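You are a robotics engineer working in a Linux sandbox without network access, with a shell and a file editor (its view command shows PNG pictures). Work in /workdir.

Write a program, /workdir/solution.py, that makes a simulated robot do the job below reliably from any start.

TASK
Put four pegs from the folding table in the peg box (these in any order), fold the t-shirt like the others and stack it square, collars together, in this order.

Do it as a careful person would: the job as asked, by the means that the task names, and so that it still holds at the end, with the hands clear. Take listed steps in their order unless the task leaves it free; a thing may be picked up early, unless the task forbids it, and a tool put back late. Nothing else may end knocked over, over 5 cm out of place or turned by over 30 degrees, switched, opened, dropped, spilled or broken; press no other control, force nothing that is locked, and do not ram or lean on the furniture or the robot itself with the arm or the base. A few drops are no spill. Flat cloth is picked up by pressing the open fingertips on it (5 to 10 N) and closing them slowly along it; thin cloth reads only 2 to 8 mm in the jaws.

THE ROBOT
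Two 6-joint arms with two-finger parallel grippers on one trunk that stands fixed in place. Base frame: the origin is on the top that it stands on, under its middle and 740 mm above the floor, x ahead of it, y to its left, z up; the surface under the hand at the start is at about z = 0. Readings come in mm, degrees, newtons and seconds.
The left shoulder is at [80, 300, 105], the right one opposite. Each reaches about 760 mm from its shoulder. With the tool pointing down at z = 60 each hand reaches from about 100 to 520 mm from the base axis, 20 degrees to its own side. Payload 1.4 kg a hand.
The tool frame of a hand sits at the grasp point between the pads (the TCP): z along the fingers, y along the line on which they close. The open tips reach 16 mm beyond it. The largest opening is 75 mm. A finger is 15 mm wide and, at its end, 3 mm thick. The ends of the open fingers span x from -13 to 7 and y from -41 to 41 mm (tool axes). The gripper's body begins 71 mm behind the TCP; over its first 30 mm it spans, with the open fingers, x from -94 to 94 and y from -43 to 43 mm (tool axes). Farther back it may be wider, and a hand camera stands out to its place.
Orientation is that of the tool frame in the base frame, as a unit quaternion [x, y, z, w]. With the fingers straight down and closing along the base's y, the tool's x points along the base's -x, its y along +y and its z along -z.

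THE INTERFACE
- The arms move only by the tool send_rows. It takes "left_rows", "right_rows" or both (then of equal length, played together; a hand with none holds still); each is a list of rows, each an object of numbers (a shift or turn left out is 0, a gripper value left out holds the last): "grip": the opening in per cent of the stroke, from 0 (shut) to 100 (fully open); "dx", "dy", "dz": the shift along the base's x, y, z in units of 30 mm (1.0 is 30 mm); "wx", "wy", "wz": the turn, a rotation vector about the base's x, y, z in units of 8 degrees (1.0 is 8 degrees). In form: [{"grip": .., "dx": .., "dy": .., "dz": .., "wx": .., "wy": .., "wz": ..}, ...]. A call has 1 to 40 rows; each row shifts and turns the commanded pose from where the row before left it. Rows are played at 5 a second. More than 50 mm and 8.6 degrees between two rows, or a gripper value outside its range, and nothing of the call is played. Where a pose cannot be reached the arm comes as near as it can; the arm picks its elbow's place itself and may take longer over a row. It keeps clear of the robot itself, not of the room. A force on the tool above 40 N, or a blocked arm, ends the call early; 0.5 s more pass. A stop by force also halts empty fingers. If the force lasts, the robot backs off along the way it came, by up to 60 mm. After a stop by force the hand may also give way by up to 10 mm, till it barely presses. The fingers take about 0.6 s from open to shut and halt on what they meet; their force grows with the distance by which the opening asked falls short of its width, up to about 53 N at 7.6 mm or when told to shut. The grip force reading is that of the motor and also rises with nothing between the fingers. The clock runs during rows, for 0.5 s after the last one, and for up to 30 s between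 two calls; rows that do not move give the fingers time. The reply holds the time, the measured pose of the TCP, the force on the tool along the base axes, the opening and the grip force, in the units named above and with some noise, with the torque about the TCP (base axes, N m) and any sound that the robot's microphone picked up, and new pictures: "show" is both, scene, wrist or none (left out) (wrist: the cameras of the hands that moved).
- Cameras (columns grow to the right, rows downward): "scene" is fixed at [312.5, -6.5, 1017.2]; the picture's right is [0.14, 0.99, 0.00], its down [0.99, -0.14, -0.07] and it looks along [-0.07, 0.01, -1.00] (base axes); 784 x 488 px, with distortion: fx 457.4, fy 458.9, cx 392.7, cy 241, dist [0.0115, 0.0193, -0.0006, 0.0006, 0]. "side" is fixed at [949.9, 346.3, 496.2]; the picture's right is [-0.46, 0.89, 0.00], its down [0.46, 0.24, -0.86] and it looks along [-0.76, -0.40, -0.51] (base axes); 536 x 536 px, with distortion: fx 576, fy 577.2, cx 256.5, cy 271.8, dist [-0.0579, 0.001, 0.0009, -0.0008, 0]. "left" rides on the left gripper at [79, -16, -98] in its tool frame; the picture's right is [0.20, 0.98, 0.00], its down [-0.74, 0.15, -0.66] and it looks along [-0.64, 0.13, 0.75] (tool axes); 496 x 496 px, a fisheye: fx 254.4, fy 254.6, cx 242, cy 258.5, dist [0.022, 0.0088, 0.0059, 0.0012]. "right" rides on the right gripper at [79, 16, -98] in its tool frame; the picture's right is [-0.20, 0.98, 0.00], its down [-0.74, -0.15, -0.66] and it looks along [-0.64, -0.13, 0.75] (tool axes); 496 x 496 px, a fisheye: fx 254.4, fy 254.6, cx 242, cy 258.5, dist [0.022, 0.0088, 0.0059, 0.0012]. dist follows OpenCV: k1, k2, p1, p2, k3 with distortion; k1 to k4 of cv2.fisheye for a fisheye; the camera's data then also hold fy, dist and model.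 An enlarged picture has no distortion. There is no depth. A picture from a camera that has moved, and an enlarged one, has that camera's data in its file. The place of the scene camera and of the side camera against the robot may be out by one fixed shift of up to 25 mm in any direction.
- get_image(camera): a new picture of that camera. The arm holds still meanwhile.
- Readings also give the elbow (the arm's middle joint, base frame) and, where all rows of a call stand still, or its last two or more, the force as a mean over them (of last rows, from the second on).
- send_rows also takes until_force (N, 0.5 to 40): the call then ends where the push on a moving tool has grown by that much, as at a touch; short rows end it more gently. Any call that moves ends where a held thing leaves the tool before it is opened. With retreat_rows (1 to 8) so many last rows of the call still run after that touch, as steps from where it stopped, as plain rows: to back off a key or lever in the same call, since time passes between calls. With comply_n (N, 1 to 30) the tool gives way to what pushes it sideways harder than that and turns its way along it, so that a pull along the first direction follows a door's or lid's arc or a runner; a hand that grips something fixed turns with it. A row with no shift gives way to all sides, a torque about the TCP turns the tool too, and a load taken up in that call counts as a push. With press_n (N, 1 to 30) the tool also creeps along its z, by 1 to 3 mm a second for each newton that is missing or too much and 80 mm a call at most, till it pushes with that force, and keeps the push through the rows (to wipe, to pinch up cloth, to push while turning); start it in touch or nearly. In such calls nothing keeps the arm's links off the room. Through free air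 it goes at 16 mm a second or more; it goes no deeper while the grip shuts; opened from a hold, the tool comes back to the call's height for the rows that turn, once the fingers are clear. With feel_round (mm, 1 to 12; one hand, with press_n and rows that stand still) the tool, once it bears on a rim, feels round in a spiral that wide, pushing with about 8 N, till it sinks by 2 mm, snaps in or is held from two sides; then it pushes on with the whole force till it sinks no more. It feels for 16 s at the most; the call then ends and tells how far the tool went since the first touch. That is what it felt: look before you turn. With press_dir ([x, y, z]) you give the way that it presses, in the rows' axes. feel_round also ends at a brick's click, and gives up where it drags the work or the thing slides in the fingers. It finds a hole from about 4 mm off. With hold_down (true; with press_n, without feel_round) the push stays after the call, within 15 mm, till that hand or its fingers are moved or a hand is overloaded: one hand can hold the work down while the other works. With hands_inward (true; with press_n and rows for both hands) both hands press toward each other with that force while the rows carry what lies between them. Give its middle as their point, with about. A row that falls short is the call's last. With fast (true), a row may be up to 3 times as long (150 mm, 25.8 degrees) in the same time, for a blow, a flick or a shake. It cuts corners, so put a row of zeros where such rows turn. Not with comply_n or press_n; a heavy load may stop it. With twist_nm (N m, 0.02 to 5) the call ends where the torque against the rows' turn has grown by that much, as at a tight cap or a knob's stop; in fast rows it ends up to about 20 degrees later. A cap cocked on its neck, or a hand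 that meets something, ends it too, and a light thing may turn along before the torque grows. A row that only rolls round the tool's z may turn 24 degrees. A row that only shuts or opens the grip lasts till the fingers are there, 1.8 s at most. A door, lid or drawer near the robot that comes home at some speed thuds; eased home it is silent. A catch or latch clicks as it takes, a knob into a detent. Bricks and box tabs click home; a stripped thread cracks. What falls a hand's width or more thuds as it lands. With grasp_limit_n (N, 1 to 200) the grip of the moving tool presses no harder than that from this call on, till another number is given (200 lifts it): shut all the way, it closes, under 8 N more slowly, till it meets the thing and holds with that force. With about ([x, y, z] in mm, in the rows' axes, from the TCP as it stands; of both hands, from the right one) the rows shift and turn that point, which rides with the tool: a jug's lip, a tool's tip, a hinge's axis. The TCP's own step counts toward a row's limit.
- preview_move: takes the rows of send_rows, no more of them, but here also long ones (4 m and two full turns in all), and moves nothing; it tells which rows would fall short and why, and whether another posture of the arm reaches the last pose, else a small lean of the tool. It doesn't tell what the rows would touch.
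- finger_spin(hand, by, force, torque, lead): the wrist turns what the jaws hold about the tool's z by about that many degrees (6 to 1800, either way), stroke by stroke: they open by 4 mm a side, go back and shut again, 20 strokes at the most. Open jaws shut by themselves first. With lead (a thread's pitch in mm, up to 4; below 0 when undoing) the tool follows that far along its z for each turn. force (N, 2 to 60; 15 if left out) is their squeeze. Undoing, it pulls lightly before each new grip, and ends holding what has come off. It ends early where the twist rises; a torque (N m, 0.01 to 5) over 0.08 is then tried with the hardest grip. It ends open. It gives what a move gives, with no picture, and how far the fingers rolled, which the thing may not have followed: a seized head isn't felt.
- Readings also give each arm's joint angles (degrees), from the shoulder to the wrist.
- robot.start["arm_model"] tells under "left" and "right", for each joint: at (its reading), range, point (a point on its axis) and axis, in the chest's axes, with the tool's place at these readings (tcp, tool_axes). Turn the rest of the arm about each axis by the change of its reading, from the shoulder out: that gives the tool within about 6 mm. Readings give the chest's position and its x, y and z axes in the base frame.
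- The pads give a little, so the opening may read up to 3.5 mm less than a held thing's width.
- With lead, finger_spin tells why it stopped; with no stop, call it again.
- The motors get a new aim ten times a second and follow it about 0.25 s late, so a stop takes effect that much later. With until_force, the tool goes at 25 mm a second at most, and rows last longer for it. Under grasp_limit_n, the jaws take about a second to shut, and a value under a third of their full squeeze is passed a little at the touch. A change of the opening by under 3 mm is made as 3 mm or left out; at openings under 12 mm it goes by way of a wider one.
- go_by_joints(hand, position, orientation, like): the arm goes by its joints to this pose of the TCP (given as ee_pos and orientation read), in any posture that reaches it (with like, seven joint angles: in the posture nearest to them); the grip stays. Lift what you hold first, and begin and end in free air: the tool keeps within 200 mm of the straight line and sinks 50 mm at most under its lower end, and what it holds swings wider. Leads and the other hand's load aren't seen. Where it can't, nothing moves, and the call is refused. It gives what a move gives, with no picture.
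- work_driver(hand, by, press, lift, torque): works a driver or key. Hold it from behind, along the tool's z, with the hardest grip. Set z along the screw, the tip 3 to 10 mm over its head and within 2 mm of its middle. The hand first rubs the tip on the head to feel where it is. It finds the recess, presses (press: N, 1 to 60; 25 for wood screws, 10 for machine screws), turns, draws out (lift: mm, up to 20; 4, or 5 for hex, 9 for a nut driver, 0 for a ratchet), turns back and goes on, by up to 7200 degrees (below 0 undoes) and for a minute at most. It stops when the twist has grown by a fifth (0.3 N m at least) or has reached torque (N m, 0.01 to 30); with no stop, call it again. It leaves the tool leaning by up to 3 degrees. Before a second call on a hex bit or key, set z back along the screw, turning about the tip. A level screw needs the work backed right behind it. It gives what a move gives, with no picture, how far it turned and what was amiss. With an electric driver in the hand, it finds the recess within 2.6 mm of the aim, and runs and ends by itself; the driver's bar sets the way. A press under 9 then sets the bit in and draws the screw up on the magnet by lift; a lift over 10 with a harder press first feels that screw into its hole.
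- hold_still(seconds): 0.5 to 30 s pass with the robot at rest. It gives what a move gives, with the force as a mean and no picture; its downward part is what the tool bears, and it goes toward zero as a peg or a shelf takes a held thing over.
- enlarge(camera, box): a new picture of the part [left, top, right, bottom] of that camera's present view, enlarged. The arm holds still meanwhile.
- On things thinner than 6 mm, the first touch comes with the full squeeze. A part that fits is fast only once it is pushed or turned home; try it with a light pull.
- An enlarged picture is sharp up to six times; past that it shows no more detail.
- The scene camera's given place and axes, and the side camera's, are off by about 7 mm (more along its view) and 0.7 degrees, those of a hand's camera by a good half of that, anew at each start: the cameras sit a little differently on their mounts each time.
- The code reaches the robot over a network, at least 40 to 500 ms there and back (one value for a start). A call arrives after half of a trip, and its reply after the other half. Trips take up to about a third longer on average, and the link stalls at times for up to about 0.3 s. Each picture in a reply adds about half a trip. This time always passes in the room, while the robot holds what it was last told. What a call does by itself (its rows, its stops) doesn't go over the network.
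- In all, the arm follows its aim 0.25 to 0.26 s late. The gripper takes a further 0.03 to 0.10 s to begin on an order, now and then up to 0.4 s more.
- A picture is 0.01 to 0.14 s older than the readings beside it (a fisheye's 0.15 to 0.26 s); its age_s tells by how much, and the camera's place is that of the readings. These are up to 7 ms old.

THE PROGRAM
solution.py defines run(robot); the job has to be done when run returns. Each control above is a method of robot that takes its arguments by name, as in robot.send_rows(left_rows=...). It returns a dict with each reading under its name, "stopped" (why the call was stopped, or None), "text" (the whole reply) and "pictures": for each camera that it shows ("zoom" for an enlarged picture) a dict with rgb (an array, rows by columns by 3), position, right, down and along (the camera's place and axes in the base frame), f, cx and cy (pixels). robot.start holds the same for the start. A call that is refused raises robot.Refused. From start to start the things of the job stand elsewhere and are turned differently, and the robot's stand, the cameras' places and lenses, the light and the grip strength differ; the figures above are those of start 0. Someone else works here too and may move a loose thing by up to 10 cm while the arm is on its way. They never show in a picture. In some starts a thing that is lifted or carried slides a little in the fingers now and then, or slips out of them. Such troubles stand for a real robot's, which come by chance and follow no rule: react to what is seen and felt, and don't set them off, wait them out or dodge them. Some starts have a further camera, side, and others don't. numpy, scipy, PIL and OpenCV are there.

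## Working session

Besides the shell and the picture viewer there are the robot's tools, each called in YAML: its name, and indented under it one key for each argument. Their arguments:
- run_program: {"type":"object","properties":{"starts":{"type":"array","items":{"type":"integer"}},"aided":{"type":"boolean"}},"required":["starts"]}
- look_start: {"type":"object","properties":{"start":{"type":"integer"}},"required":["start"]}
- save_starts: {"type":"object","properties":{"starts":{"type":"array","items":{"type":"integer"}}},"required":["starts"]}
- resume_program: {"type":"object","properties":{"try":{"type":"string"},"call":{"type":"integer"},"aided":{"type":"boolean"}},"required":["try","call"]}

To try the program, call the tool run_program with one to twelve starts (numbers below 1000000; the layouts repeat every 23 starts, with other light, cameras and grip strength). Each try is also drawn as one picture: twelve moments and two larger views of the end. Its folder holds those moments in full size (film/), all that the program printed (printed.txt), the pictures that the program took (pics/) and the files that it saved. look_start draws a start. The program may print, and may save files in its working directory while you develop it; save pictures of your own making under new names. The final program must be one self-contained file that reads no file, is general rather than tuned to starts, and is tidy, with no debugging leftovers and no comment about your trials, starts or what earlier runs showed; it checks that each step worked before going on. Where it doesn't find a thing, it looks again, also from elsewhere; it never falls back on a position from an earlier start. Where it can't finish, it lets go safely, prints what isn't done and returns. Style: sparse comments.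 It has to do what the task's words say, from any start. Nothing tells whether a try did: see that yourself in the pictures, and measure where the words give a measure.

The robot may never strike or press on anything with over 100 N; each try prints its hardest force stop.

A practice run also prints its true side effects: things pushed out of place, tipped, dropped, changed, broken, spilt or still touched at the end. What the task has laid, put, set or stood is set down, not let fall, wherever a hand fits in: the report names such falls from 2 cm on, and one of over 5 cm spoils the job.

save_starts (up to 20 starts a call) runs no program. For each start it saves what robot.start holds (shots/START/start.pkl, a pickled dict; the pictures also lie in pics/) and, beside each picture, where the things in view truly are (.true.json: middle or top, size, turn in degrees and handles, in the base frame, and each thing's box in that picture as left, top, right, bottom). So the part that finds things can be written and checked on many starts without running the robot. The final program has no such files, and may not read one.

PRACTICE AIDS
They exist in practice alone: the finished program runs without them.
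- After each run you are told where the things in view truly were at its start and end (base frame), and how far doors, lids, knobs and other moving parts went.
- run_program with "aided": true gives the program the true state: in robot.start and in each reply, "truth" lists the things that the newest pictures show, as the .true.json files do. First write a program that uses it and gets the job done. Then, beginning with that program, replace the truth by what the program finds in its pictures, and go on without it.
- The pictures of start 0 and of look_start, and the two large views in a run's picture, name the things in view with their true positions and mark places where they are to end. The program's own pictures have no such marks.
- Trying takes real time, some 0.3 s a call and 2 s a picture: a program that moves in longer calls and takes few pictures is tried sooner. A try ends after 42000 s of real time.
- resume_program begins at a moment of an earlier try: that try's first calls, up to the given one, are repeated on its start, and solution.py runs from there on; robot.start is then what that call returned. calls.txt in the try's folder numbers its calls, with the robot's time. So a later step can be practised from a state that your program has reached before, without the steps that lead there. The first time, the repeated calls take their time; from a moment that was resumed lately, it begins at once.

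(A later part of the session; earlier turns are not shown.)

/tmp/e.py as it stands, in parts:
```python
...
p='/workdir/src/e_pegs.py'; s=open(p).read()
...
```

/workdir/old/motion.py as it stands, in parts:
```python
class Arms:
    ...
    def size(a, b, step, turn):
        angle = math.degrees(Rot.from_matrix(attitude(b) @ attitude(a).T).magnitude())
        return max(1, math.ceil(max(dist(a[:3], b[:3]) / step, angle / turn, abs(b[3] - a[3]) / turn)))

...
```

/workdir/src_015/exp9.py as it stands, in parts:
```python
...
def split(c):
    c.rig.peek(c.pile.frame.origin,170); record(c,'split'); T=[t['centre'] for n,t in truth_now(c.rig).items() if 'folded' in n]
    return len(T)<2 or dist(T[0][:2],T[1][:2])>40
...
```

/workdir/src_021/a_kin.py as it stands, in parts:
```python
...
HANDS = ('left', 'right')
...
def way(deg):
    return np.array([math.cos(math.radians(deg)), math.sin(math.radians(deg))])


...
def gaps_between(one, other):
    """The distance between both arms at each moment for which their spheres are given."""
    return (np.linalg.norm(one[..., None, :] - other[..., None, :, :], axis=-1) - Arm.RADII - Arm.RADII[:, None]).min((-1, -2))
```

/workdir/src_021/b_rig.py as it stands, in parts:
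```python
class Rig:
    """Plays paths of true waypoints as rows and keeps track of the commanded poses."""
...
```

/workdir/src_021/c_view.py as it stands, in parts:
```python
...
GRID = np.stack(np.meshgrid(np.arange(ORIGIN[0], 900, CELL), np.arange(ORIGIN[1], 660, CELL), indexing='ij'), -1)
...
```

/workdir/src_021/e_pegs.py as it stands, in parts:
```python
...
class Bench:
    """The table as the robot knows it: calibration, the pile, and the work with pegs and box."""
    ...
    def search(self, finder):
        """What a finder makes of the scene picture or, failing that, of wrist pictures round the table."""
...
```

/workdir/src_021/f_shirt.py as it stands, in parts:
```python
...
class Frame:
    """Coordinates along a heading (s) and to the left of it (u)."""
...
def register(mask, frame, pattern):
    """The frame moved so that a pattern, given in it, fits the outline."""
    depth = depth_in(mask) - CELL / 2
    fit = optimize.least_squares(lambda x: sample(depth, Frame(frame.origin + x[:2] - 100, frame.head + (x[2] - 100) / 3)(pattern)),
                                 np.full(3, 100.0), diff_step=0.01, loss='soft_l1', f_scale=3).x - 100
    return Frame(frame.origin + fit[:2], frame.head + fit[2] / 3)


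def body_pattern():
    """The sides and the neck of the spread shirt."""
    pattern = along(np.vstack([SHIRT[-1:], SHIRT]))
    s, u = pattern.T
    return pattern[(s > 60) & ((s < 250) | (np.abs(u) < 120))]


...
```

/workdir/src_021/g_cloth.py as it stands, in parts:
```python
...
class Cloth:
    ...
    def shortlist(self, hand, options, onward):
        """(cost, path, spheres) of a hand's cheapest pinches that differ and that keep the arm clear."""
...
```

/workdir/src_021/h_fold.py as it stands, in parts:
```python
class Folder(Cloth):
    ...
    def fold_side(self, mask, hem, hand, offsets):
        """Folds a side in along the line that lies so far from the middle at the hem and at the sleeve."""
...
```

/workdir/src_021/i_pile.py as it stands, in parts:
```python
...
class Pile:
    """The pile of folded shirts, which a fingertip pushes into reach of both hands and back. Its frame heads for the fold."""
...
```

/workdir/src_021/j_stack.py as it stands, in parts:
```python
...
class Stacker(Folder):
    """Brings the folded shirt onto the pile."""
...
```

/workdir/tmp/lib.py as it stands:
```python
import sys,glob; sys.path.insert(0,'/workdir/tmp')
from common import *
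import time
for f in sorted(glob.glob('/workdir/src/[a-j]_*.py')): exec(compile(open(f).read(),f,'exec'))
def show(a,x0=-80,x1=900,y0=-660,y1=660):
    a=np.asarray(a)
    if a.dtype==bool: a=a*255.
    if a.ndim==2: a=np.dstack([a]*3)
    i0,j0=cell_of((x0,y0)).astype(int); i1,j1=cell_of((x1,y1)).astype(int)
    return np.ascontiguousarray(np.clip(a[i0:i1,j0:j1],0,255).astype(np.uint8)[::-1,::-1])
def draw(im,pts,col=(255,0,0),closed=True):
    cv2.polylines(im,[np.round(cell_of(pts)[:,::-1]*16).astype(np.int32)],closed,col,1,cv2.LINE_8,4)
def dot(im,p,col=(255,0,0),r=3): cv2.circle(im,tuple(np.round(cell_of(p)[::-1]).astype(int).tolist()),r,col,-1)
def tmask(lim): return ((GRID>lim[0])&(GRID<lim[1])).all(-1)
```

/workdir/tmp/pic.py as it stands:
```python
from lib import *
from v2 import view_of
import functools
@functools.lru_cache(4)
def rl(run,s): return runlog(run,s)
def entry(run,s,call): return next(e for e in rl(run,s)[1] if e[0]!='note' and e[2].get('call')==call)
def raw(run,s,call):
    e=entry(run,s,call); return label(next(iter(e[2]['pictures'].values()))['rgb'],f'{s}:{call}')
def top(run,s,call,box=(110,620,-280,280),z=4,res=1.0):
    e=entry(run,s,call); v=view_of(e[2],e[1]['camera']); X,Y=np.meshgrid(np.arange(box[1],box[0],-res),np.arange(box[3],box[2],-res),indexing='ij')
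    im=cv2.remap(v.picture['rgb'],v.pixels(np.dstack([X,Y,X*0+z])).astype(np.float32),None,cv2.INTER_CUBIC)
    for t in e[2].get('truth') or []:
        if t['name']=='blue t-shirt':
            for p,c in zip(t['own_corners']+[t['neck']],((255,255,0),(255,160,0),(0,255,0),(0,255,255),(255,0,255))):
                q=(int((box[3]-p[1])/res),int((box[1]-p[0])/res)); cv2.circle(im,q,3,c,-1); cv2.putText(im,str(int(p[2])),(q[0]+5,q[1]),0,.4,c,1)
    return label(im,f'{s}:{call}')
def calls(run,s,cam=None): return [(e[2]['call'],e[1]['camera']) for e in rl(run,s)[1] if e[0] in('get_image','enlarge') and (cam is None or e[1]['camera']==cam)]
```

```bash
cd /workdir; cat > tmp/sidepinch.py <<'E'
import re,glob,sys,ast,numpy as np
rows=[]
for f in sorted(sum((glob.glob(f'/workdir/runs/{r}_*/log.txt') for r in sys.argv[1:]),[])):
    L=open(f).read().split('\n'); stage=''; sh=None; n=0; edge=None
    for i,l in enumerate(L):
        if l.startswith('  # shirt'): sh=np.array(ast.literal_eval(l[10:l.index(']]')+2]))
        if l.startswith('stage'): stage='x'
        if l.startswith('open '): op=l
        if l.startswith('CHECKPOINT'): stage=l.split()[1]; n=0
        if l.startswith('left folded'): n=1
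        if l.startswith('pinch {') and stage=='spread':
            g=ast.literal_eval(l[6:])
            if len(g)<2: continue
            cross=min(g,key=lambda h:g[h][0]); w=g[cross]
            if w[0]>260: continue
            js=[k for k in range(i,min(i+16,len(L))) if L[k].startswith('lacking') and cross in L[k]]
            if not js: continue
            def rd(k):
                m=re.search(' '+cross[0]+r'\[([-\d, ]+)\] w([\d.]+) F\[([-\d, ]+)\]',L[k]); return m and (np.array(eval(m[1])),float(m[2]),eval(m[3]))
            a=rd(js[0]-1); b=rd(js[0]+1)
            if not a or not b: continue
            ws=[rd(j+1)[1] for j in js if rd(j+1)]
            c=min(sh[:2],key=lambda p:np.hypot(*(p[:2]-w[:2]))); sd=np.sign(w[1])
            end=next((k for k in range(js[-1],min(js[-1]+5,len(L))) if L[k].startswith(('turned','carry failed'))),None)
            res=L[end][:6] if end else '-'
            # fingertip middle from the waypoint's lean
            tip=np.array(w[:2])+16*np.radians(w[4:6])
            print(f[14:26].replace('_start',':').split('/')[0].ljust(8),cross[0],'tip',tip.round().astype(int),'yaw',round(w[3]),'lean',np.round(w[4:]).astype(int),'corner',c,'in',(int(tip[0]-c[0]),int(sd*(c[1]-tip[1]))),'off',a[0][:2]-np.round(w[:2]).astype(int),'z',a[0][2],b[0][2],'Fz',a[2][2],b[2][2],'w',ws,res)
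E
python3 tmp/sidepinch.py 017 018 019 021
```

```text
017:46   r tip [160 134] yaw 184 lean [0 0] corner [169 154  14] in (-9, 19) off [1 2] z 22 23 Fz 7 5 w [6.1] turned
017:46   l tip [ 157 -143] yaw -182 lean [  0 -12] corner [ 169 -160   12] in (-11, 16) off [-1 -7] z 29 27 Fz 8 5 w [3.4] turned
017:48   r tip [143 142] yaw 182 lean [0 0] corner [146 163  11] in (-3, 20) off [3 2] z 24 25 Fz 7 7 w [3.4] turned
017:48   l tip [ 141 -129] yaw -183 lean [0 0] corner [ 152 -144   10] in (-11, 15) off [-3 -3] z 24 25 Fz 11 7 w [2.8] turned
017:49   r tip [174 157] yaw -7 lean [0 0] corner [191 157   7] in (-17, 0) off [-5 -4] z 18 19 Fz 4 2 w [3.8, 4.1] -
017:49   r tip [173 153] yaw -7 lean [0 0] corner [191 157   7] in (-17, 4) off [-4 -4] z 18 20 Fz 6 6 w [4.1, 4.9] -
017:49   r tip [173 149] yaw -7 lean [0 0] corner [191 157   7] in (-18, 8) off [-4 -4] z 18 19 Fz 9 4 w [4.9] -
017:49   r tip [170 140] yaw 174 lean [ 1 12] corner [191 163  13] in (-21, 23) off [3 8] z 22 20 Fz 8 5 w [4.1, 2.3] -
017:49   r tip [170 140] yaw 174 lean [ 1 12] corner [191 163  13] in (-21, 23) off [3 9] z 22 20 Fz 9 4 w [2.3, 4.3] -
017:49   r tip [170 140] yaw 174 lean [ 1 12] corner [191 163  13] in (-21, 23) off [4 9] z 22 20 Fz 9 4 w [4.3] -
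017:50   r tip [139 140] yaw 1 lean [0 0] corner [156 149  11] in (-16, 9) off [-2 -1] z 23 23 Fz 10 5 w [3.9] turned
017:50   l tip [ 133 -130] yaw -185 lean [0 0] corner [ 148 -145   17] in (-14, 14) off [ 1 -4] z 21 22 Fz 8 5 w [3.9] turned
017:53   r tip [141 146] yaw 181 lean [ 0 12] corner [155 149  10] in (-13, 3) off [0 6] z 27 24 Fz 8 6 w [2.2] turned
017:53   l tip [ 135 -128] yaw -6 lean [0 0] corner [ 156 -139   18] in (-21, 11) off [-1 -1] z 21 22 Fz 8 6 w [3.5] turned
017:59   r tip [183 118] yaw 172 lean [ 2 12] corner [203 124  12] in (-20, 6) off [1 6] z 29 27 Fz 8 5 w [3.2] turned
017:59   l tip [ 135 -162] yaw -10 lean [0 0] corner [ 151 -181   12] in (-15, 19) off [-2  0] z 20 21 Fz 7 6 w [3.2] turned
017:64   r tip [126 127] yaw 183 lean [0 0] corner [139 144  12] in (-12, 17) off [0 0] z 28 28 Fz 10 7 w [4.8] turned
017:64   l tip [ 132 -157] yaw 1 lean [0 0] corner [ 151 -172   18] in (-18, 15) off [-2  1] z 21 21 Fz 8 6 w [3.6] turned
017:65   r tip [142 143] yaw 178 lean [ 0 12] corner [128 159   4] in (14, 15) off [ 6 13] z 25 22 Fz 5 4 w [3.4] turned
017:65   l tip [ 115 -118] yaw -8 lean [0 0] corner [ 109 -116   18] in (5, -1) off [-4 -2] z 25 25 Fz 7 6 w [2.7] turned
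017:67   r tip [174 137] yaw -4 lean [0 0] corner [201 134   7] in (-26, -3) off [ 0 -1] z 22 22 Fz 8 7 w [4.3, 4.1] -
017:67   r tip [174 133] yaw -4 lean [0 0] corner [201 134   7] in (-27, 0) off [ 1 -2] z 22 22 Fz 10 7 w [4.1] -
017:67   r tip [170 131] yaw -24 lean [-22  10] corner [201 134   7] in (-30, 3) off [-3  1] z 27 75 Fz 1 -2 w [24.7] -
017:67   r tip [169 125] yaw -4 lean [0 0] corner [182 145  31] in (-13, 19) off [-1  4] z 22 22 Fz 11 9 w [5.5, 4.3] -
017:67   r tip [169 125] yaw -4 lean [0 0] corner [182 145  31] in (-13, 19) off [ -2 -11] z 20 20 Fz 19 18 w [4.3, 6.0] -
017:67   r tip [169 125] yaw -4 lean [0 0] corner [182 145  31] in (-13, 19) off [  2 -11] z 17 17 Fz 28 28 w [6.0] -
017:67   r tip [166 134] yaw 174 lean [ 1 12] corner [176 144  17] in (-9, 10) off [1 7] z 27 25 Fz 8 5 w [3.4, 2.9] -
017:67   r tip [166 134] yaw 174 lean [ 1 12] corner [176 144  17] in (-9, 10) off [4 7] z 27 24 Fz 8 4 w [2.9, 2.9] -
017:67   r tip [166 134] yaw 174 lean [ 1 12] corner [176 144  17] in (-9, 10) off [3 5] z 26 25 Fz 10 4 w [2.9] -
018:70   r tip [166 134] yaw 3 lean [0 0] corner [184 139  16] in (-17, 4) off [3 8] z 23 23 Fz 6 5 w [2.9] turned
018:70   l tip [ 153 -139] yaw -3 lean [0 0] corner [ 147 -137   16] in (5, -1) off [ 5 -2] z 21 20 Fz 8 6 w [2.0] turned
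018:73   r tip [164 128] yaw 3 lean [0 0] corner [169 138  13] in (-4, 9) off [1 4] z 19 19 Fz 9 6 w [2.6] turned
018:73   l tip [ 167 -147] yaw -3 lean [0 0] corner [ 154 -162    2] in (13, 15) off [0 2] z 23 23 Fz 12 9 w [4.1] turned
018:77   r tip [139 135] yaw 4 lean [0 0] corner [133 136  19] in (6, 1) off [ 4 -1] z 23 23 Fz 12 9 w [4.0] turned
018:77   l tip [ 143 -135] yaw -182 lean [0 0] corner [ 131 -144    7] in (12, 9) off [-2 -6] z 21 21 Fz 7 4 w [2.4] turned
018:82   r tip [185  97] yaw 183 lean [0 0] corner [175 104   9] in (9, 7) off [0 0] z 22 23 Fz 11 10 w [3.0] turned
018:82   l tip [ 177 -173] yaw -2 lean [6 0] corner [ 165 -188   12] in (12, 14) off [ 0 -3] z 18 18 Fz 4 5 w [3.5] turned
018:87   r tip [111 143] yaw -1 lean [0 0] corner [102 153  14] in (8, 10) off [-1 -3] z 26 26 Fz 13 10 w [4.4] turned
018:88   r tip [165 131] yaw 2 lean [0 0] corner [160 137   5] in (5, 5) off [2 2] z 22 22 Fz 11 8 w [2.5] turned
018:88   l tip [ 162 -145] yaw -184 lean [12 -1] corner [ 153 -166   12] in (8, 20) off [ 3 -1] z 24 24 Fz 7 7 w [3.1] turned
018:90   r tip [195 136] yaw -1 lean [0 0] corner [189 145   2] in (5, 9) off [-1  0] z 18 18 Fz 9 7 w [4.2] turned
019:100  r tip [146 140] yaw 181 lean [ 0 12] corner [152 141  18] in (-6, 0) off [2 6] z 24 21 Fz 8 4 w [2.7] turned
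019:100  l tip [ 140 -134] yaw -184 lean [0 0] corner [ 135 -146   14] in (5, 12) off [-1 -2] z 23 23 Fz 10 8 w [3.2] turned
019:105  r tip [166 143] yaw 177 lean [ 0 12] corner [150 151  17] in (15, 7) off [3 9] z 27 25 Fz 8 6 w [2.6] turned
019:105  l tip [ 144 -124] yaw -188 lean [0 0] corner [ 142 -138   14] in (2, 14) off [ 2 -1] z 21 21 Fz 10 8 w [3.3] turned
019:106  r tip [139 143] yaw 177 lean [ 1 12] corner [135 149  18] in (4, 6) off [ 4 -1] z 24 20 Fz 13 8 w [0.0, 0.0] -
019:106  r tip [139 139] yaw 177 lean [ 1 12] corner [135 149  18] in (3, 10) off [4 3] z 24 20 Fz 13 8 w [0.0, 0.0] -
019:106  r tip [139 135] yaw 177 lean [ 1 12] corner [135 149  18] in (3, 14) off [1 9] z 25 21 Fz 11 7 w [0.0, 0.0, 0.0] -
019:106  r tip [157 172] yaw -9 lean [ 2 12] corner [149 194  10] in (7, 22) off [-2  1] z 24 21 Fz 7 4 w [2.2] turned
019:106  r tip [140 143] yaw 183 lean [-1 12] corner [158 143  18] in (-17, 0) off [-2 -1] z 25 23 Fz 8 3 w [2.5] turned
019:106  l tip [ 143 -127] yaw -183 lean [0 0] corner [ 145 -141   20] in (-2, 14) off [ 1 -6] z 22 22 Fz 11 8 w [1.9] turned
019:110  r tip [150 139] yaw 179 lean [ 0 12] corner [143 142   6] in (6, 3) off [-1  5] z 25 22 Fz 8 4 w [3.1] turned
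019:110  l tip [ 134 -127] yaw -7 lean [-12   2] corner [ 135 -146   23] in (0, 18) off [ 3 -1] z 24 24 Fz 8 7 w [3.1] turned
019:112  r tip [152 148] yaw 183 lean [-1 12] corner [143 155  10] in (9, 6) off [1 5] z 23 21 Fz 9 5 w [1.7] turned
019:112  l tip [ 154 -122] yaw -183 lean [0 0] corner [ 156 -135   15] in (-1, 12) off [-1  0] z 22 23 Fz 11 8 w [2.6] turned
019:113  r tip [198 140] yaw 174 lean [13 11] corner [193 144  10] in (5, 3) off [4 5] z 22 19 Fz 6 4 w [1.8] turned
019:113  l tip [ 166 -133] yaw -11 lean [-12   2] corner [ 164 -149   10] in (1, 16) off [ 3 -4] z 20 21 Fz 9 7 w [3.5] turned
019:92   r tip [161 120] yaw 180 lean [ 0 12] corner [157 136   3] in (4, 16) off [-1  6] z 26 24 Fz 11 6 w [2.1] turned
019:92   l tip [ 148 -149] yaw -187 lean [ -1 -12] corner [ 160 -139    6] in (-12, -9) off [ 2 -5] z 27 23 Fz 6 4 w [2.1] turned
019:93   r tip [128 135] yaw 185 lean [0 0] corner [140 147  15] in (-11, 11) off [ 1 -2] z 23 23 Fz 11 8 w [3.2] turned
019:93   l tip [ 117 -117] yaw -180 lean [-12   0] corner [ 128 -114   20] in (-11, -3) off [ 7 -6] z 35 23 Fz 12 7 w [2.2] turned
019:93   r tip [158 133] yaw 181 lean [ 0 12] corner [158 147  11] in (0, 14) off [-1  7] z 28 25 Fz 4 5 w [1.5] turned
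019:93   l tip [ 138 -131] yaw -185 lean [0 0] corner [ 133 -142   20] in (4, 11) off [ 3 -1] z 23 23 Fz 11 8 w [3.4] turned
019:95   r tip [172 127] yaw 184 lean [12  1] corner [181 126   7] in (-9, 0) off [ 1 -1] z 17 18 Fz 7 4 w [3.0] turned
019:95   l tip [ 165 -139] yaw -181 lean [  0 -12] corner [ 149 -151    2] in (15, 11) off [ 2 -4] z 25 22 Fz 7 3 w [2.3] turned
019:96   r tip [161 140] yaw 177 lean [ 1 12] corner [157 145  17] in (3, 5) off [5 2] z 26 24 Fz 7 5 w [3.2] turned
019:96   l tip [ 135 -131] yaw -189 lean [0 0] corner [ 143 -151   22] in (-7, 19) off [ 3 -2] z 22 22 Fz 11 7 w [3.8] turned
019:98   r tip [185 128] yaw -4 lean [0 0] corner [190 139  27] in (-4, 10) off [1 0] z 22 23 Fz 13 8 w [3.8] turned
019:98   l tip [ 156 -135] yaw -10 lean [0 0] corner [ 163 -153   22] in (-6, 17) off [0 0] z 21 21 Fz 8 7 w [3.8] turned
019:99   r tip [161 150] yaw 182 lean [ 0 12] corner [147 150  19] in (14, 0) off [-1  9] z 24 21 Fz 6 6 w [2.6] turned
019:99   l tip [ 150 -121] yaw -184 lean [0 0] corner [ 149 -142   17] in (0, 21) off [ 5 -3] z 22 22 Fz 11 6 w [2.6] turned
021:117  r tip [169 135] yaw 182 lean [ 0 12] corner [164 141  15] in (4, 5) off [3 6] z 27 23 Fz 6 5 w [2.3] turned
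021:117  l tip [ 162 -118] yaw -183 lean [0 0] corner [ 158 -116    7] in (3, -1) off [ 1 -1] z 22 22 Fz 10 9 w [3.1] turned
021:120  r tip [135 140] yaw 181 lean [ 0 12] corner [123 143  10] in (12, 3) off [1 1] z 26 23 Fz 8 3 w [0.0, 2.9] turned
021:120  l tip [ 125 -125] yaw 16 lean [  3 -12] corner [ 121 -133   13] in (3, 7) off [-3 -4] z 24 20 Fz 8 3 w [0.0, 1.1] carry 
021:124  r tip [157 137] yaw 182 lean [ 0 12] corner [141 147  10] in (15, 9) off [2 3] z 26 23 Fz 8 3 w [0.0, 0.0, 1.7] turned
021:124  l tip [ 143 -104] yaw -187 lean [-12   1] corner [ 132 -112    7] in (10, 7) off [1 0] z 26 26 Fz 10 8 w [3.2] turned
021:125  r tip [174 154] yaw 176 lean [ 1 12] corner [163 165  13] in (11, 11) off [-2 -1] z 21 18 Fz 4 3 w [0.0, 0.0, 0.0] -
021:125  r tip [183 174] yaw -9 lean [0 0] corner [171 184  13] in (11, 10) off [1 0] z 17 17 Fz 0 4 w [3.3] turned
021:125  l tip [134 -98] yaw -12 lean [0 0] corner [ 130 -113    9] in (4, 14) off [ 1 -4] z 20 20 Fz 6 4 w [3.0] turned
021:127  r tip [157 145] yaw 176 lean [ 1 12] corner [153 148   4] in (4, 3) off [-3  4] z 26 23 Fz 7 2 w [2.9] turned
021:127  l tip [ 125 -132] yaw -188 lean [-24   4] corner [ 114 -146   10] in (10, 13) off [-2 -1] z 26 26 Fz 10 10 w [3.5] turned
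021:130  r tip [151 148] yaw 180 lean [ 0 12] corner [140 160  14] in (11, 12) off [1 7] z 23 19 Fz 9 4 w [0.0, 0.0, 1.6] carry 
021:130  r tip [148 143] yaw 182 lean [ 0 12] corner [147 150  17] in (1, 7) off [2 6] z 23 20 Fz 7 4 w [0.9] turned
021:130  l tip [ 134 -132] yaw -183 lean [-13 -11] corner [ 126 -139   21] in (8, 6) off [ 1 -1] z 26 23 Fz 10 6 w [2.8] turned
021:131  r tip [155 142] yaw 184 lean [12  1] corner [147 155  13] in (8, 13) off [3 4] z 20 21 Fz 8 6 w [4.0] turned
021:131  l tip [ 157 -134] yaw -181 lean [  0 -12] corner [ 151 -140   16] in (6, 5) off [-2 -7] z 27 24 Fz 8 2 w [2.2] turned
021:132  r tip [152 146] yaw 179 lean [ 0 12] corner [157 144  11] in (-4, -2) off [3 3] z 24 21 Fz 8 4 w [2.4] turned
021:132  l tip [ 138 -122] yaw -186 lean [0 0] corner [ 145 -128   22] in (-7, 5) off [ 6 -8] z 22 20 Fz 6 5 w [2.4] turned
021:134  r tip [146 131] yaw 177 lean [ 1 12] corner [167 137  16] in (-20, 6) off [2 5] z 27 21 Fz 7 4 w [0.0, 1.5] turned
021:134  l tip [ 120 -123] yaw -189 lean [0 0] corner [ 135 -123   25] in (-14, 0) off [1 2] z 21 22 Fz 8 6 w [1.8] turned
021:135  r tip [151 143] yaw 181 lean [ 0 12] corner [142 157  14] in (9, 13) off [-1  7] z 24 20 Fz 7 3 w [0.0, 0.2, 0.9] carry 
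021:135  r tip [139 142] yaw 184 lean [-1 12] corner [154 145  16] in (-14, 2) off [-2  1] z 24 21 Fz 4 4 w [2.0] turned
021:135  l tip [ 141 -140] yaw -181 lean [  0 -12] corner [ 136 -150   16] in (5, 10) off [ 3 -7] z 32 24 Fz 7 4 w [2.4] turned
021:137  r tip [157 147] yaw 182 lean [ 0 12] corner [151 154  11] in (5, 6) off [2 7] z 26 22 Fz 6 5 w [0.0, 1.5] carry 
021:137  r tip [153 146] yaw 184 lean [-1 12] corner [152 147  12] in (1, 0) off [1 6] z 26 23 Fz 7 4 w [2.4] turned
021:137  l tip [ 153 -131] yaw -182 lean [0 0] corner [ 156 -141   16] in (-3, 10) off [-1  0] z 22 22 Fz 8 8 w [2.9] turned
```

```bash
cd /workdir; sed -n 120,262p src/a_kin.py; grep -n "def grips" -A32 src/e_pegs.py; grep -n "def headroom" -A12 src/e_pegs.py; cat tmp/cp.py
```

```text
    def joints(self, p, R):
        w = p - R @ self.TOOL - at(self.base, 105.0)
        az = math.atan2(w[1], w[0])
        out = np.array([math.cos(az), math.sin(az), 0.0])
        z = R[:, 2]
        pitch = (math.atan2(z @ out, z[2]) + 1) % (2 * math.pi) - 1
        swing = math.asin(max(-1.0, min(1.0, z[1] * out[0] - z[0] * out[1])))
        r = math.hypot(w[0], w[1]) - 20 - self.WRIST * math.sin(pitch)
        h = w[2] - self.WRIST * math.cos(pitch)
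        c = max(-1.0, min(1.0, (r * r + h * h - self.UPPER ** 2 - self.FORE ** 2) / (2 * self.UPPER * self.FORE)))
        elbow = math.acos(c)
        q2 = math.degrees(math.atan2(r, h) - math.atan2(self.FORE * math.sin(elbow), self.UPPER + self.FORE * c))
        q3 = math.degrees(elbow) + self.BEND
        x0 = out * math.cos(pitch) - UP * math.sin(pitch)
        roll = math.atan2(-R[:, 1] @ x0, R[:, 0] @ x0)
        return np.array([-self.side * math.degrees(az), q2, q3, math.degrees(pitch) - q2 - q3,
                         90 + self.side * math.degrees(swing), -self.side * math.degrees(roll)])

    def links(self, q):
        """Upper arm, forearm and wrist link as (up, out) vectors."""
        return np.array([self.UPPER * way(q[1]), self.FORE * way(q[1] + q[2] - self.BEND), self.WRIST * way(sum(q[1:4]))])

    def pose(self, q):
        up, out = self.links(q).sum(0)
        az = -self.side * q[0]
        R = rot_z(az) @ rot_y(sum(q[1:4])) @ rot_x(self.side * (90 - q[4])) @ rot_z(-self.side * q[5])
        return at(self.base + (20 + out) * way(az), 105 + up) + R @ self.TOOL, R

    def slack(self, q):
        """True less read joint angles: fixed offsets, and sag that grows with the lever."""
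        levers = np.cumsum((self.links(q)[:, 1] * (1, 1, 1.8))[::-1])[::-1]
        slack = self.errors[:6].copy()
        slack[1:4] += self.errors[6:9] * (levers - (300, 150, 60)) / 300
        return slack

    def true_pose(self, p, R):
        q = self.joints(p, R)
        nominal, true = self.pose(q), self.pose(q + self.slack(q))
        return p + true[0] - nominal[0] + self.errors[15:], true[1] @ nominal[1].T @ R

    def order(self, w):
        """The pose to command so that the tool truly comes to a waypoint."""
        q = self.joints(w[:3] - self.errors[15:], attitude(w))
        return self.pose(q - self.slack(q - self.slack(q)))

    def margin(self, w):
        q = self.joints(w[:3] - self.errors[15:], attitude(w))
        if q[2] < self.BEND + 1:
            return -99.0
        q = q - self.slack(q)
        return min((q - self.LOW).min(), (self.HIGH - q).min())

    def spheres(self, w):
        """Centres of the balls of RADII that stand for the arm at a waypoint."""
        p, R = self.order(w)
        q = self.joints(p, R)
        elbow, wrist, head = np.cumsum(self.links(q), 0)
        knee, motor = elbow + 60 * way(q[1] + q[2] - 90), way(sum(q[1:4]) - 90)
        up, out = np.array([*np.linspace((0, 0), elbow, 6)[1:5], elbow, elbow, knee, knee, *np.linspace(knee, wrist, 7)[1:],
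                            head, head + 30 * motor, head + 58 * motor]).T
        aside = np.r_[[0] * 4, [-22, 22] * 2, [0] * 9]
        arm = np.c_[self.base + np.c_[20 + out, aside] @ rot_z(self.side * q[0])[:2, :2], 105 + up]
        return np.vstack([arm, p + self.GRIPPER * (1, self.side, 1) @ R.T])

    def shell(self, w):
        """Points on the gripper's body and camera."""
        return w[:3] + self.SHELL * (1, self.side, 1) @ attitude(w).T

    def sweep(self, path):
        """The arm's spheres at the waypoints of a path and between them."""
        path = np.atleast_2d(path)
        halves = np.repeat(path, 2, 0)
        return np.array([self.spheres(self.within(w)) for w in (halves[1:] + halves[:-1]) / 2])

    def off_fence(self, points):
        """The distance from the corner, beyond the table's left end, in which the chair stands."""
        return np.linalg.norm(np.maximum(self.fence - points[..., :2], 0), axis=-1)

    def chair_room(self, spheres):
        return (np.hypot(self.off_fence(spheres), np.maximum(spheres[..., 2] - 350, 0)) - self.RADII).min()

    def room(self, spheres):
        """How far the arm stays off the trunk, its own foot and the chair."""
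        def off(place, top):
            return np.hypot(np.linalg.norm(spheres[..., :2] - place, axis=-1), np.maximum(spheres[..., 2] - top, 0)) - self.RADII

        return min(off(0, 900).min() - 20, off(0, 60).min() - 56, off(self.base, 120)[..., -len(self.GRIPPER):].min() - 75,
                   self.chair_room(spheres))

    def radial(self, p):
        return heading(p[:2] - self.base)

    def span(self, p):
        return dist(p[:2], self.base)

    def fitted(self, w, room=3.0):
        """The waypoint, leaned outward as far as the arm needs; None if out of reach."""
        out = np.r_[0, 0, 0, 0, unit(w[:2] - self.base)]
        for extra in range(0, 130, 3):
            if self.margin(w + extra * out) > room:
                return w + extra * out
        return None

    def within(self, w, room=3.0):
        """The nearest waypoint that the arm can take."""
        w = np.array(w, float)
        for _ in range(25):
            fit = self.fitted(w, room)
            if fit is not None:
                return fit
            w[:3] += 15 * unit(at(self.base + 380 * unit(w[:2] - self.base), 200) - w[:3])
            w[3] += np.clip(self.radial(w) - w[3], -4, 4)
        return w

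    def yaws(self, p, closing):
        """The yaws within the wrist's range with which the jaws close along a heading."""
        az = self.radial(p)
        roll = wrap(closing + 90 - az, 180)
        return [az + r for r in (roll, roll - math.copysign(180, roll)) if abs(r) < 112]

    def describe(self, p, R):
        lean = math.degrees(math.acos(max(-1.0, min(1.0, -R[2, 2])))) * unit(R[:2, 2])
        flat = attitude(waypoint(p, 0, 0, lean)).T @ R
        az = self.radial(p)
        return waypoint(p, p[2], az + wrap(-heading(flat[:, 0]) - az), lean)

    def route(self, start, end, height, drawn_in=False):
        """Up, round the arm's own base and over to above the end; always drawn in where it passes the chair."""
        start, end = raised(start, max(start[2], height)), raised(end, max(end[2], height))
        for shares, widest in ((np.linspace(0, 1, 5), 9999), ((0, 0, 0.5, 1, 1), 270))[drawn_in:]:
            path = [start + t * (end - start) for t in shares]
            for w, t in zip(path[1:4], shares[1:]):
                span = min(self.span(start) + t * (self.span(end) - self.span(start)), widest)
                w[:2] = self.base + span * way(self.radial(start) + t * (self.radial(end) - self.radial(start)))
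            gaps = self.off_fence(np.array(path))
            if gaps.min() > 260 or self.chair_room(self.sweep(path[1:4])) > min(30, self.chair_room(self.sweep(path)[[0, -1]])):
                break
        return path


def gaps_between(one, other):
    """The distance between both arms at each moment for which their spheres are given."""
    return (np.linalg.norm(one[..., None, :] - other[..., None, :, :], axis=-1) - Arm.RADII - Arm.RADII[:, None]).min((-1, -2))
133:    def grips(self, hand, p, closing, opening, height, tilts=(0,)):
134-        """(cost, waypoint) of the ways to stand the fingertips at a height over p, closing along a heading."""
135-        arm, found = self.rig.arms[hand], []
136-        for yaw, lean, tilt in itertools.product(arm.yaws(p, closing), range(-36, 37, 6), tilts):
137-            w = waypoint(p, 0, yaw, lean * way(yaw) + tilt * way(yaw + 90))
138-            w[2] = height + tip_drop(w, opening)
139-            if arm.margin(w) > 4 and arm.margin(raised(w, w[2] + 25)) > 2:
140-                found.append((abs(lean) + 2.5 * abs(tilt) + 0.03 * abs(yaw - arm.radial(p)) + 0.01 * arm.span(p), w))
141-        return sorted(found, key=lambda option: option[0])
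142-
143-    def carried(self, hand, pick, start, goal, rise):
144-        """Waypoints that bring a thing, held at pick, from the pose start to the pose goal or its half turn."""
145-        arm, found = self.rig.arms[hand], []
146-        for turn in wrap(goal[1] - start[1], 180) + np.array([0, -180, 180]):
147-            w = raised(moved(pick, start, (goal[0], start[1] + turn)), pick[2] + rise)
148-            if abs(w[3] - arm.radial(w)) < 114 and arm.margin(w) > 4:
149-                found.append(w)
150-        return found
151-
152-    def plan_peg(self, peg, goals, skip):
153-        """Hand, pick and place for the first of the goals that the arms can serve."""
154-        refused, asked = set(), 0
155-        for (goal, rise), shift in itertools.product(goals, (0, 24, -24)):
156-            picks = [(cost, hand, pick) for hand in HANDS for cost, pick in
157-                     self.grips(hand, peg[0] + shift * way(peg[1]), peg[1] + 90, 36, 2, (0, 7, -7, 14, -14))]
158-            options = [(cost + 0.02 * abs(place[3] - pick[3]), hand, pick, place) for cost, hand, pick in picks
159-                       if (hand, *pick) not in refused for place in self.carried(hand, pick, peg, goal, rise)]
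160-            options.sort(key=lambda option: option[0])
161-            for _, hand, pick, place in options[2 * skip:][:10]:
162-                inward = pick - np.r_[9 * unit(pick[:2] - self.rig.arms[hand].base), 4, 0, 0, 0]
163-                path = [raised(pick, 90), inward, pick, raised(pick, 90), raised(place, 90), place]
164-                if self.rig.can_follow({hand: path}):
165-                    return hand, pick, place, goal
22:    def headroom(self, hand, w, opening):
23-        """How far the gripper stays off the box and the pile."""
24-        points, gaps = np.vstack([self.rig.arms[hand].shell(w), fingertips(w, opening)]), []
25-        for centre, yaw, length, width, top in ((*self.box, *BOX), (*self.pile, PILE_TOP)):
26-            beside = np.abs((points[:, :2] - centre) @ rot_z(yaw)[:2, :2]) - (length / 2, width / 2)
27-            gaps.append(np.c_[beside, points[:, 2] - top].max(1).min())
28-        return min(gaps)
29-
30-    def ground(self, p):
31-        """The height of what lies under the cloth at p."""
32-        return PILE_TOP + 6 if (np.abs(Frame(*self.pile[:2]).of(p)) < np.array(self.pile[2:]) / 2 - 4).all() else 0.0
33-
34-    def survey(self):
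from pic import *
def cps(run,s): return {e[1]['tag']:e[1] for e in rl(run,s)[1] if e[0]=='state'}
def after(run,s,call,n=1): return [c for c,cam in calls(run,s) if c>call][:n]
```

```bash
cd /workdir; sed -n 1,21p src/e_pegs.py; cat sim/t17.py | head -50; ls sim tmp | tr '\n' ' '
```

```text
SURVEY_POSES = ((230, 100, -50), (420, 130, 30), (330, 240, -10), (330, -110, -100), (490, 110, -85), (210, -50, -45),
                (300, 40, -70), (380, 200, -60), (260, 160, -100))
PEG_SLOTS = ((0, 20, 0, 7), (0, -20, 0, 7), (17, 0, 48, 23), (-17, 0, 48, 23))
SEARCH_SPOTS = ((300, -200), (300, 200), (500, 0), (200, 0), (500, -350), (500, 350), (250, -450), (680, -100))


class Bench:
    """The table as the robot knows it: calibration, the pile, and the work with pegs and box."""

    def __init__(self, rig):
        self.rig = rig
        self.limits = self.table = None
        self.pile = None
        self.box = self.box_home = None

    def look(self, region=None):
        self.rig.park()
        return self.rig.scene_view(region)

from go import *
import common
from go import _fmt
for n in (0,1,3,6,13,18,21,4,8,22):
    r,rig,b=setup(n,1,heap='none')
    if n in(3,6,13,21): b.pile=(np.array([b.pile[0][0],{3:345,6:330,13:310,21:325}[n]]),*b.pile[1:])
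    if n==6 or n==13: pass
    c=Cloth(b); t=time.time()
    f=c.place(along(SPREAD_WIDE, 40), [(h, (s, u * SIDE[h])) for h in HANDS for s, u in ((0, 235), (295, 135))]); out=[_fmt(c.frame),'wide',_fmt(f),_fmt(LOG[-1][2]),f'{time.time()-t:.1f}s']
    for hand,side in itertools.product(HANDS,HANDS):
        start, end = np.array([(55, -190), (345, 235)] if hand == side else [(345, -220), (95, 210)]) * (1, SIDE[side])
        line = rectangle((start + end) / 2, heading(end - start), 320, 130)
        e=c.place(along(line[[0, 1, 2, 3, 0]], 40), [(hand, end), (side, end), (OTHER[side], start)])([start, end]); out+=[hand[0]+side[0],str(_fmt(e)).replace(' ',''),round(LOG[-1][2])]
    print(n,*out)
for s,call in((87,170),(90,177),(73,180),(70,179)):
    st,L=common.runlog('018',s); e=next(e for e in L if e[0]=='send_rows' and e[2]['call']==call)
    for h in HANDS: rig.arms[h].errors=e[2]['errors'][h]; rig.sync(h,e[2]['reading'][h])
    t=time.time(); W=rig.ways({h: waypoint((112, 590 * SIDE[h]), 200, 80 * SIDE[h]) for h in HANDS}); print(s,f'{time.time()-t:.1f}s')
    for tight,legs in W[:3]:
        cur={h:rig.aim[h] for h in HANDS}; gs=[]
        for leg in legs:
            sw={h:rig.arms[h].sweep([cur[h]]+leg.get(h,[])) for h in HANDS}; gs.append(np.minimum(gaps_between(*sw.values()),99).round().astype(int).tolist()[:7]); cur.update({h:p[-1] for h,p in leg.items()})
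        print('  ',tight,[{h[0]:_fmt(p[1][:3]) for h,p in leg.items()} for leg in legs],gs)
sim: chain.py chain2.py cloth.py fake.py go.py heaps jit.py packet_a.npy packet_b.npy packet_c.npy t0.py t1.py t10.py t11.py t12.py t13.py t14.py t15.py t16.py t17.py t18.py t2.py t3.py t4.py t5.py t6.py t7.py t8.py t9.py  tmp: a.png a1.png a2.png a8.png blk.pkl blk.py blk2.py cal1.pkl cal1.py cal2.pkl cal2.py cal3.py cal4.py cal5.py cal_0.pkl cal_1.pkl cal_10.pkl cal_13.pkl cal_16.pkl cal_19.pkl cal_21.pkl cal_22.pkl cal_3.pkl cal_4.pkl cal_5.pkl cal_8.pkl cd.pkl cd.py cf.py cg.py ch.py chair.py ci.py cj.py ck.py common.py comp.py cp.py cs.pkl dry dry.py dry2.py e1.py e2.py e3.py e4.py e5.py e6.py edit.py fric.npy fric.py kin.py lib.py log.pkl log.txt m0.png m12.png m18.png m6.png mont.py mont2.py o1.txt o2.txt pic.py pinchstat.py pl.py prev.py pushfit.py pushfit2.py pushmap.pkl pv.py q.py q2.py q3.py s1.png s1.py s2.png s2.py seq.py sidepinch.py slip.py sq.py strip.py strip2.py t0.png t1.py t12.png t_table.py tpeg.py tpeg0.py v1.py v10.py v11.py v18a.py v18b.py v18c.py v18d.py v19a.py v19b.py v19c.py v19d.py v19e.py v19f.py v2.py v21a.py v3.py v4.py v5.py v6.py v7.py 
```

```bash
cd /workdir; cat sim/go.py | head -70; cat > tmp/state.py <<'E'
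from cp import *
import lib
class _Robot:
    class Refused(Exception): pass
def states(run,s,tag): return [e[1] for e in rl(run,s)[1] if e[0]=='state' and e[1]['tag']==tag]
def masks(run,s):
    out=[];c=0
    for e in rl(run,s)[1]:
        if e[0]=='note' and e[1][0]=='mask': out.append((c,np.unpackbits(e[1][1])[:GRID[...,0].size].reshape(GRID.shape[:2]).astype(bool)))
        elif e[0]not in('note','state'): c=e[2]['call']
    return out
def restore(run,s,st):
    lib.note=lambda *a:None
    r=_Robot(); r.start=rl(run,s)[0]; rig=Rig(r); rig.scene_error=st['scene_error']
    for h in HANDS: rig.arms[h].errors=st['errors'][h]
    rig.aim=dict(st['aim']); rig.sent=dict(st['sent']); rig.can_follow=lambda p:True
    b=Bench(rig); b.limits=st['limits']; b.table=tmask(b.limits); b.pile=st['pile']; b.box=st['box']; b.box_home=st['box_home']
    c=Stacker.__new__(Stacker); c.bench,c.rig=b,rig; c.frame=c.laid=Frame(*st['frame']); c.stage,c.held=st['stage'],st['held']; c.misses=0; c.print_shows=False
    c.size=np.array(b.pile[2:])+(3,2); c.patience=2; c.pile=Pile(b); c.pile.home=Frame(*st['home']); c.pile.rest=Frame(*st['rest'])
    return c
E
cat > tmp/s22a.py <<'E'
from state import *
import lib,sys
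class Stop(Exception): pass
for run,s in [('021',130),('021',135),('021',137),('021',120),('021',125),('019',106),('021',131)]:
    st=states(run,s,'spread')[0]; c=restore(run,s,st); m=[m for k,m in masks(run,s) if k<=st['call']][-1]
    hem=register(m,c.frame,body_pattern())
    def choose(options,onward):
        lists={h:c.shortlist(h,f,onward) for h,f in options.items()}
        best=min(lists['left'],key=lambda o:o[0]); print(s,'hem',hem.origin.round(),round(hem.head))
        rows=[]
        for o in lists['right']:
            gap=gaps_between(best[2],o[2]); g=gap.min(); w=o[1][1]
            rows.append((o[0]+0.7*max(0,32-g)+3*max(0,16-g)+6*max(0,4-g),o[0],w,g,gap.argmin(),c.rig.arms['right'].room(o[2])))
        for t,own,w,g,i,room in sorted(rows,key=lambda r:r[0])[:6]: print(f'   {t:.0f} own {own:.0f} yaw {w[3]:.0f} lean {w[4]@way(w[3])[0]+w[5]*way(w[3])[1]:.0f} tilt {w[4:]@way(w[3]+90):.0f} gap {g:.0f}@{i} room {room:.0f}',w[:2].round())
        raise Stop
    c.choose=choose
    try: c.fold_side(m,hem,'left',c.size[1]/2+np.array([-12.,-1]))
    except Stop: pass
E
PYTHONPATH=tmp python3 tmp/s22a.py
```

```text
import sys,glob,time,pickle; sys.path.insert(0,'/workdir/sim')
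from fake import *
for f in sorted(glob.glob('/workdir/src/[a-j]_*.py')): exec(compile(open(f).read(),f,'exec'))
def _fmt(x):
    if isinstance(x, np.ndarray): return np.round(x).astype(int).tolist()
    if isinstance(x, (float, np.floating)): return round(float(x), 1)
    if isinstance(x, (list, tuple)): return [_fmt(y) for y in x]
    if isinstance(x, Frame): return _fmt([x.origin,x.head])
    if isinstance(x, dict): return {k: _fmt(y) for k, y in x.items()}
    return x
FILM=[]; LOG=[]; R=[None]; VERB=[0]
def note(*a):
    if a[0]=='mask': FILM.append(label(R[0].overview(260),len(FILM))); return
    LOG.append(a)
    if VERB[0]>1 or VERB[0] and a[0] not in('stretch','lacking','pinch'): print(*[_fmt(x) for x in a])
def setup(n,seed=0,**kw):
    r=R[0]=Fake(n,seed,**kw); rig=Rig(r); b=Bench(rig); b.limits=r.lim.astype(float); b.table=((GRID>r.lim[0])&(GRID<r.lim[1])).all(-1); b.pile=r.pile; b.box=(np.array([31.,-124]),180.)
    return r,rig,b
def film(r,every=1,size=260,side=False,cols=7,crop=None):
    ims=[]; keep=r.c.p.copy()
    for t,p,hands in r.film[::every]:
        r.c.X[:,:3]=p; im=r.overview(size,side).copy(); k=size/860
        for h,q in hands.items():
            if not side: cv2.circle(im,(int(size*.55-q[1]*k),int(size*.5-(q[0]-400)*k)),3,(255,0,0),-1)
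        if crop: im=im[int(size*crop[0]):int(size*crop[1]),int(size*crop[2]):int(size*crop[3])]
        ims.append(label(im,f'{t:.1f} '+' '.join(str(int(q[2])) for q in hands.values())))
    r.c.X[:,:3]=keep; sheet(ims,cols)Traceback (most recent call last):
  File "/workdir/tmp/s22a.py", line 1, in <module>
    from state import *
  File "/workdir/tmp/state.py", line 1, in <module>
    from cp import *
  File "/workdir/tmp/cp.py", line 1, in <module>
    from pic import *
  File "/workdir/tmp/pic.py", line 1, in <module>
    from lib import *
  File "/workdir/tmp/lib.py", line 2, in <module>
    from common import *
  File "/workdir/tmp/common.py", line 1, in <module>
    import pickle,cv2,numpy as np,json
ModuleNotFoundError: No module named 'cv2'
```

```bash
cd /workdir; echo $PYTHONPATH; python3 tmp/s22a.py
```

```text
130 hem [140.   9.] -2Traceback (most recent call last):
  File "/workdir/tmp/s22a.py", line 17, in <module>
    try: c.fold_side(m,hem,'left',c.size[1]/2+np.array([-12.,-1]))
         ~~~~~~~~~~~^^^^^^^^^^^^^^^^^^^^^^^^^^^^^^^^^^^^^^^^^^^^^^
  File "/workdir/src/h_fold.py", line 57, in fold_side
    self.turn_over(options, line, {hand: into, OTHER[hand]: way(hem.head - 45 * side)}, 6, 9)
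    ~~~~~~~~~~~~~~^^^^^^^^^^^^^^^^^^^^^^^^^^^^^^^^^^^^^^^^^^^^^^^^^^^^^^^^^^^^^^^^^^^^^^^^^^^
  File "/workdir/src/h_fold.py", line 38, in turn_over
    paths = self.choose(options, arc)
  File "/workdir/tmp/s22a.py", line 14, in choose
    for t,own,w,g,i,room in sorted(rows,key=lambda r:r[0])[:6]: print(f'   {t:.0f} own {own:.0f} yaw {w[3]:.0f} lean {w[4]@way(w[3])[0]+w[5]*way(w[3])[1]:.0f} tilt {w[4:]@way(w[3]+90):.0f} gap {g:.0f}@{i} room {room:.0f}',w[:2].round())
                                                                                                                      ~~~~^~~~~~~~~~~~~
TypeError: unsupported operand type(s) for @: 'numpy.float64' and 'numpy.float64'
```

```bash
cd /workdir; sed -i 's/{w\[4\]@way(w\[3\])\[0\]+w\[5\]\*way(w\[3\])\[1\]:.0f}/{w[4:]@way(w[3]):.0f}/' tmp/s22a.py; python3 tmp/s22a.py
```

```text
130 hem [140.   9.] -2
   23 own 23 yaw 180 lean -0 tilt -12 gap 36@2 room 26 [151. 145.]
   41 own 34 yaw 160 lean -0 tilt -12 gap 23@2 room 18 [150. 145.]
   45 own 30 yaw 180 lean 12 tilt -12 gap 15@16 room 51 [155. 145.]
   46 own 46 yaw 180 lean -12 tilt -12 gap 47@2 room 3 [148. 145.]
   50 own 16 yaw 180 lean -12 tilt -0 gap 10@2 room 7 [148. 148.]
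   67 own 29 yaw 0 lean 12 tilt 12 gap 9@16 room 13 [148. 145.]
135 hem [126.  -3.] -1
   23 own 23 yaw 181 lean -0 tilt -12 gap 37@2 room 19 [151. 140.]
   36 own 30 yaw 181 lean 12 tilt -12 gap 24@2 room 45 [154. 140.]
   37 own 29 yaw 1 lean 12 tilt 12 gap 21@2 room 10 [148. 140.]
   38 own 34 yaw 161 lean 0 tilt -12 gap 27@2 room 12 [150. 140.]
   44 own 34 yaw -19 lean 0 tilt 12 gap 18@0 room 47 [150. 140.]
   96 own 5 yaw 181 lean 0 tilt 0 gap 0@2 room 22 [151. 143.]
137 hem [139.   8.] 0
   23 own 23 yaw 182 lean -0 tilt -12 gap 37@2 room 22 [157. 144.]
   41 own 31 yaw -18 lean -24 tilt -0 gap 18@15 room 93 [163. 145.]
   45 own 28 yaw 182 lean -12 tilt -0 gap 14@2 room 3 [154. 147.]
   50 own 30 yaw 182 lean 12 tilt -12 gap 14@16 room 48 [160. 144.]
   58 own 58 yaw 182 lean -12 tilt -12 gap 50@2 room -1 [154. 144.]
   69 own 28 yaw 2 lean -24 tilt 6 gap 8@13 room 91 [163. 146.]
120 hem [117.   1.] -1
   22 own 22 yaw 181 lean -0 tilt -12 gap 40@0 room 20 [135. 137.]
   37 own 34 yaw 161 lean 0 tilt -12 gap 28@2 room 9 [134. 137.]
   50 own 39 yaw 181 lean -12 tilt -0 gap 16@2 room -1 [132. 140.]
   57 own 30 yaw 181 lean 12 tilt -12 gap 12@16 room 45 [138. 137.]
   59 own 4 yaw 181 lean 0 tilt 0 gap 4@1 room 23 [135. 140.]
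   64 own 34 yaw -19 lean 0 tilt 12 gap 11@16 room 37 [134. 137.]
125 hem [150.  15.] -6
   31 own 23 yaw 176 lean -0 tilt -12 gap 19@2 room 33 [174. 151.]
   34 own 30 yaw 176 lean -12 tilt -12 gap 27@2 room 10 [171. 151.]
   89 own 34 yaw 156 lean -0 tilt -12 gap 4@2 room 30 [173. 151.]
   107 own 29 yaw -4 lean -12 tilt 12 gap 2@0 room 80 [177. 150.]
   120 own 30 yaw 176 lean 12 tilt -12 gap 0@16 room 58 [177. 150.]
   135 own 24 yaw -24 lean -12 tilt -0 gap -2@14 room 91 [177. 152.]
106 hem [115.   8.] -6
   22 own 22 yaw 176 lean -0 tilt -12 gap 37@2 room 9 [139. 139.]
   38 own 30 yaw 176 lean 12 tilt -12 gap 21@16 room 31 [142. 139.]
   52 own 50 yaw 156 lean -0 tilt -12 gap 28@2 room 3 [138. 140.]
   62 own 29 yaw -4 lean 12 tilt 12 gap 10@16 room 22 [136. 140.]
   82 own 4 yaw 176 lean 0 tilt 0 gap 2@2 room 16 [139. 142.]
   153 own 19 yaw -4 lean 24 tilt 0 gap -4@2 room 24 [133. 143.]
131 hem [144.  -3.] 2
   21 own 12 yaw 184 lean -12 tilt 0 gap 19@2 room 14 [152. 141.]
   23 own 23 yaw 184 lean 0 tilt -12 gap 43@16 room 37 [155. 139.]
   30 own 30 yaw 184 lean -12 tilt -12 gap 57@2 room 14 [152. 138.]
   35 own 34 yaw 164 lean -0 tilt -12 gap 31@2 room 22 [154. 139.]
   39 own 28 yaw 184 lean 24 tilt -6 gap 16@6 room 67 [161. 141.]
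   41 own 30 yaw 184 lean 12 tilt -12 gap 16@16 room 62 [158. 139.]
```

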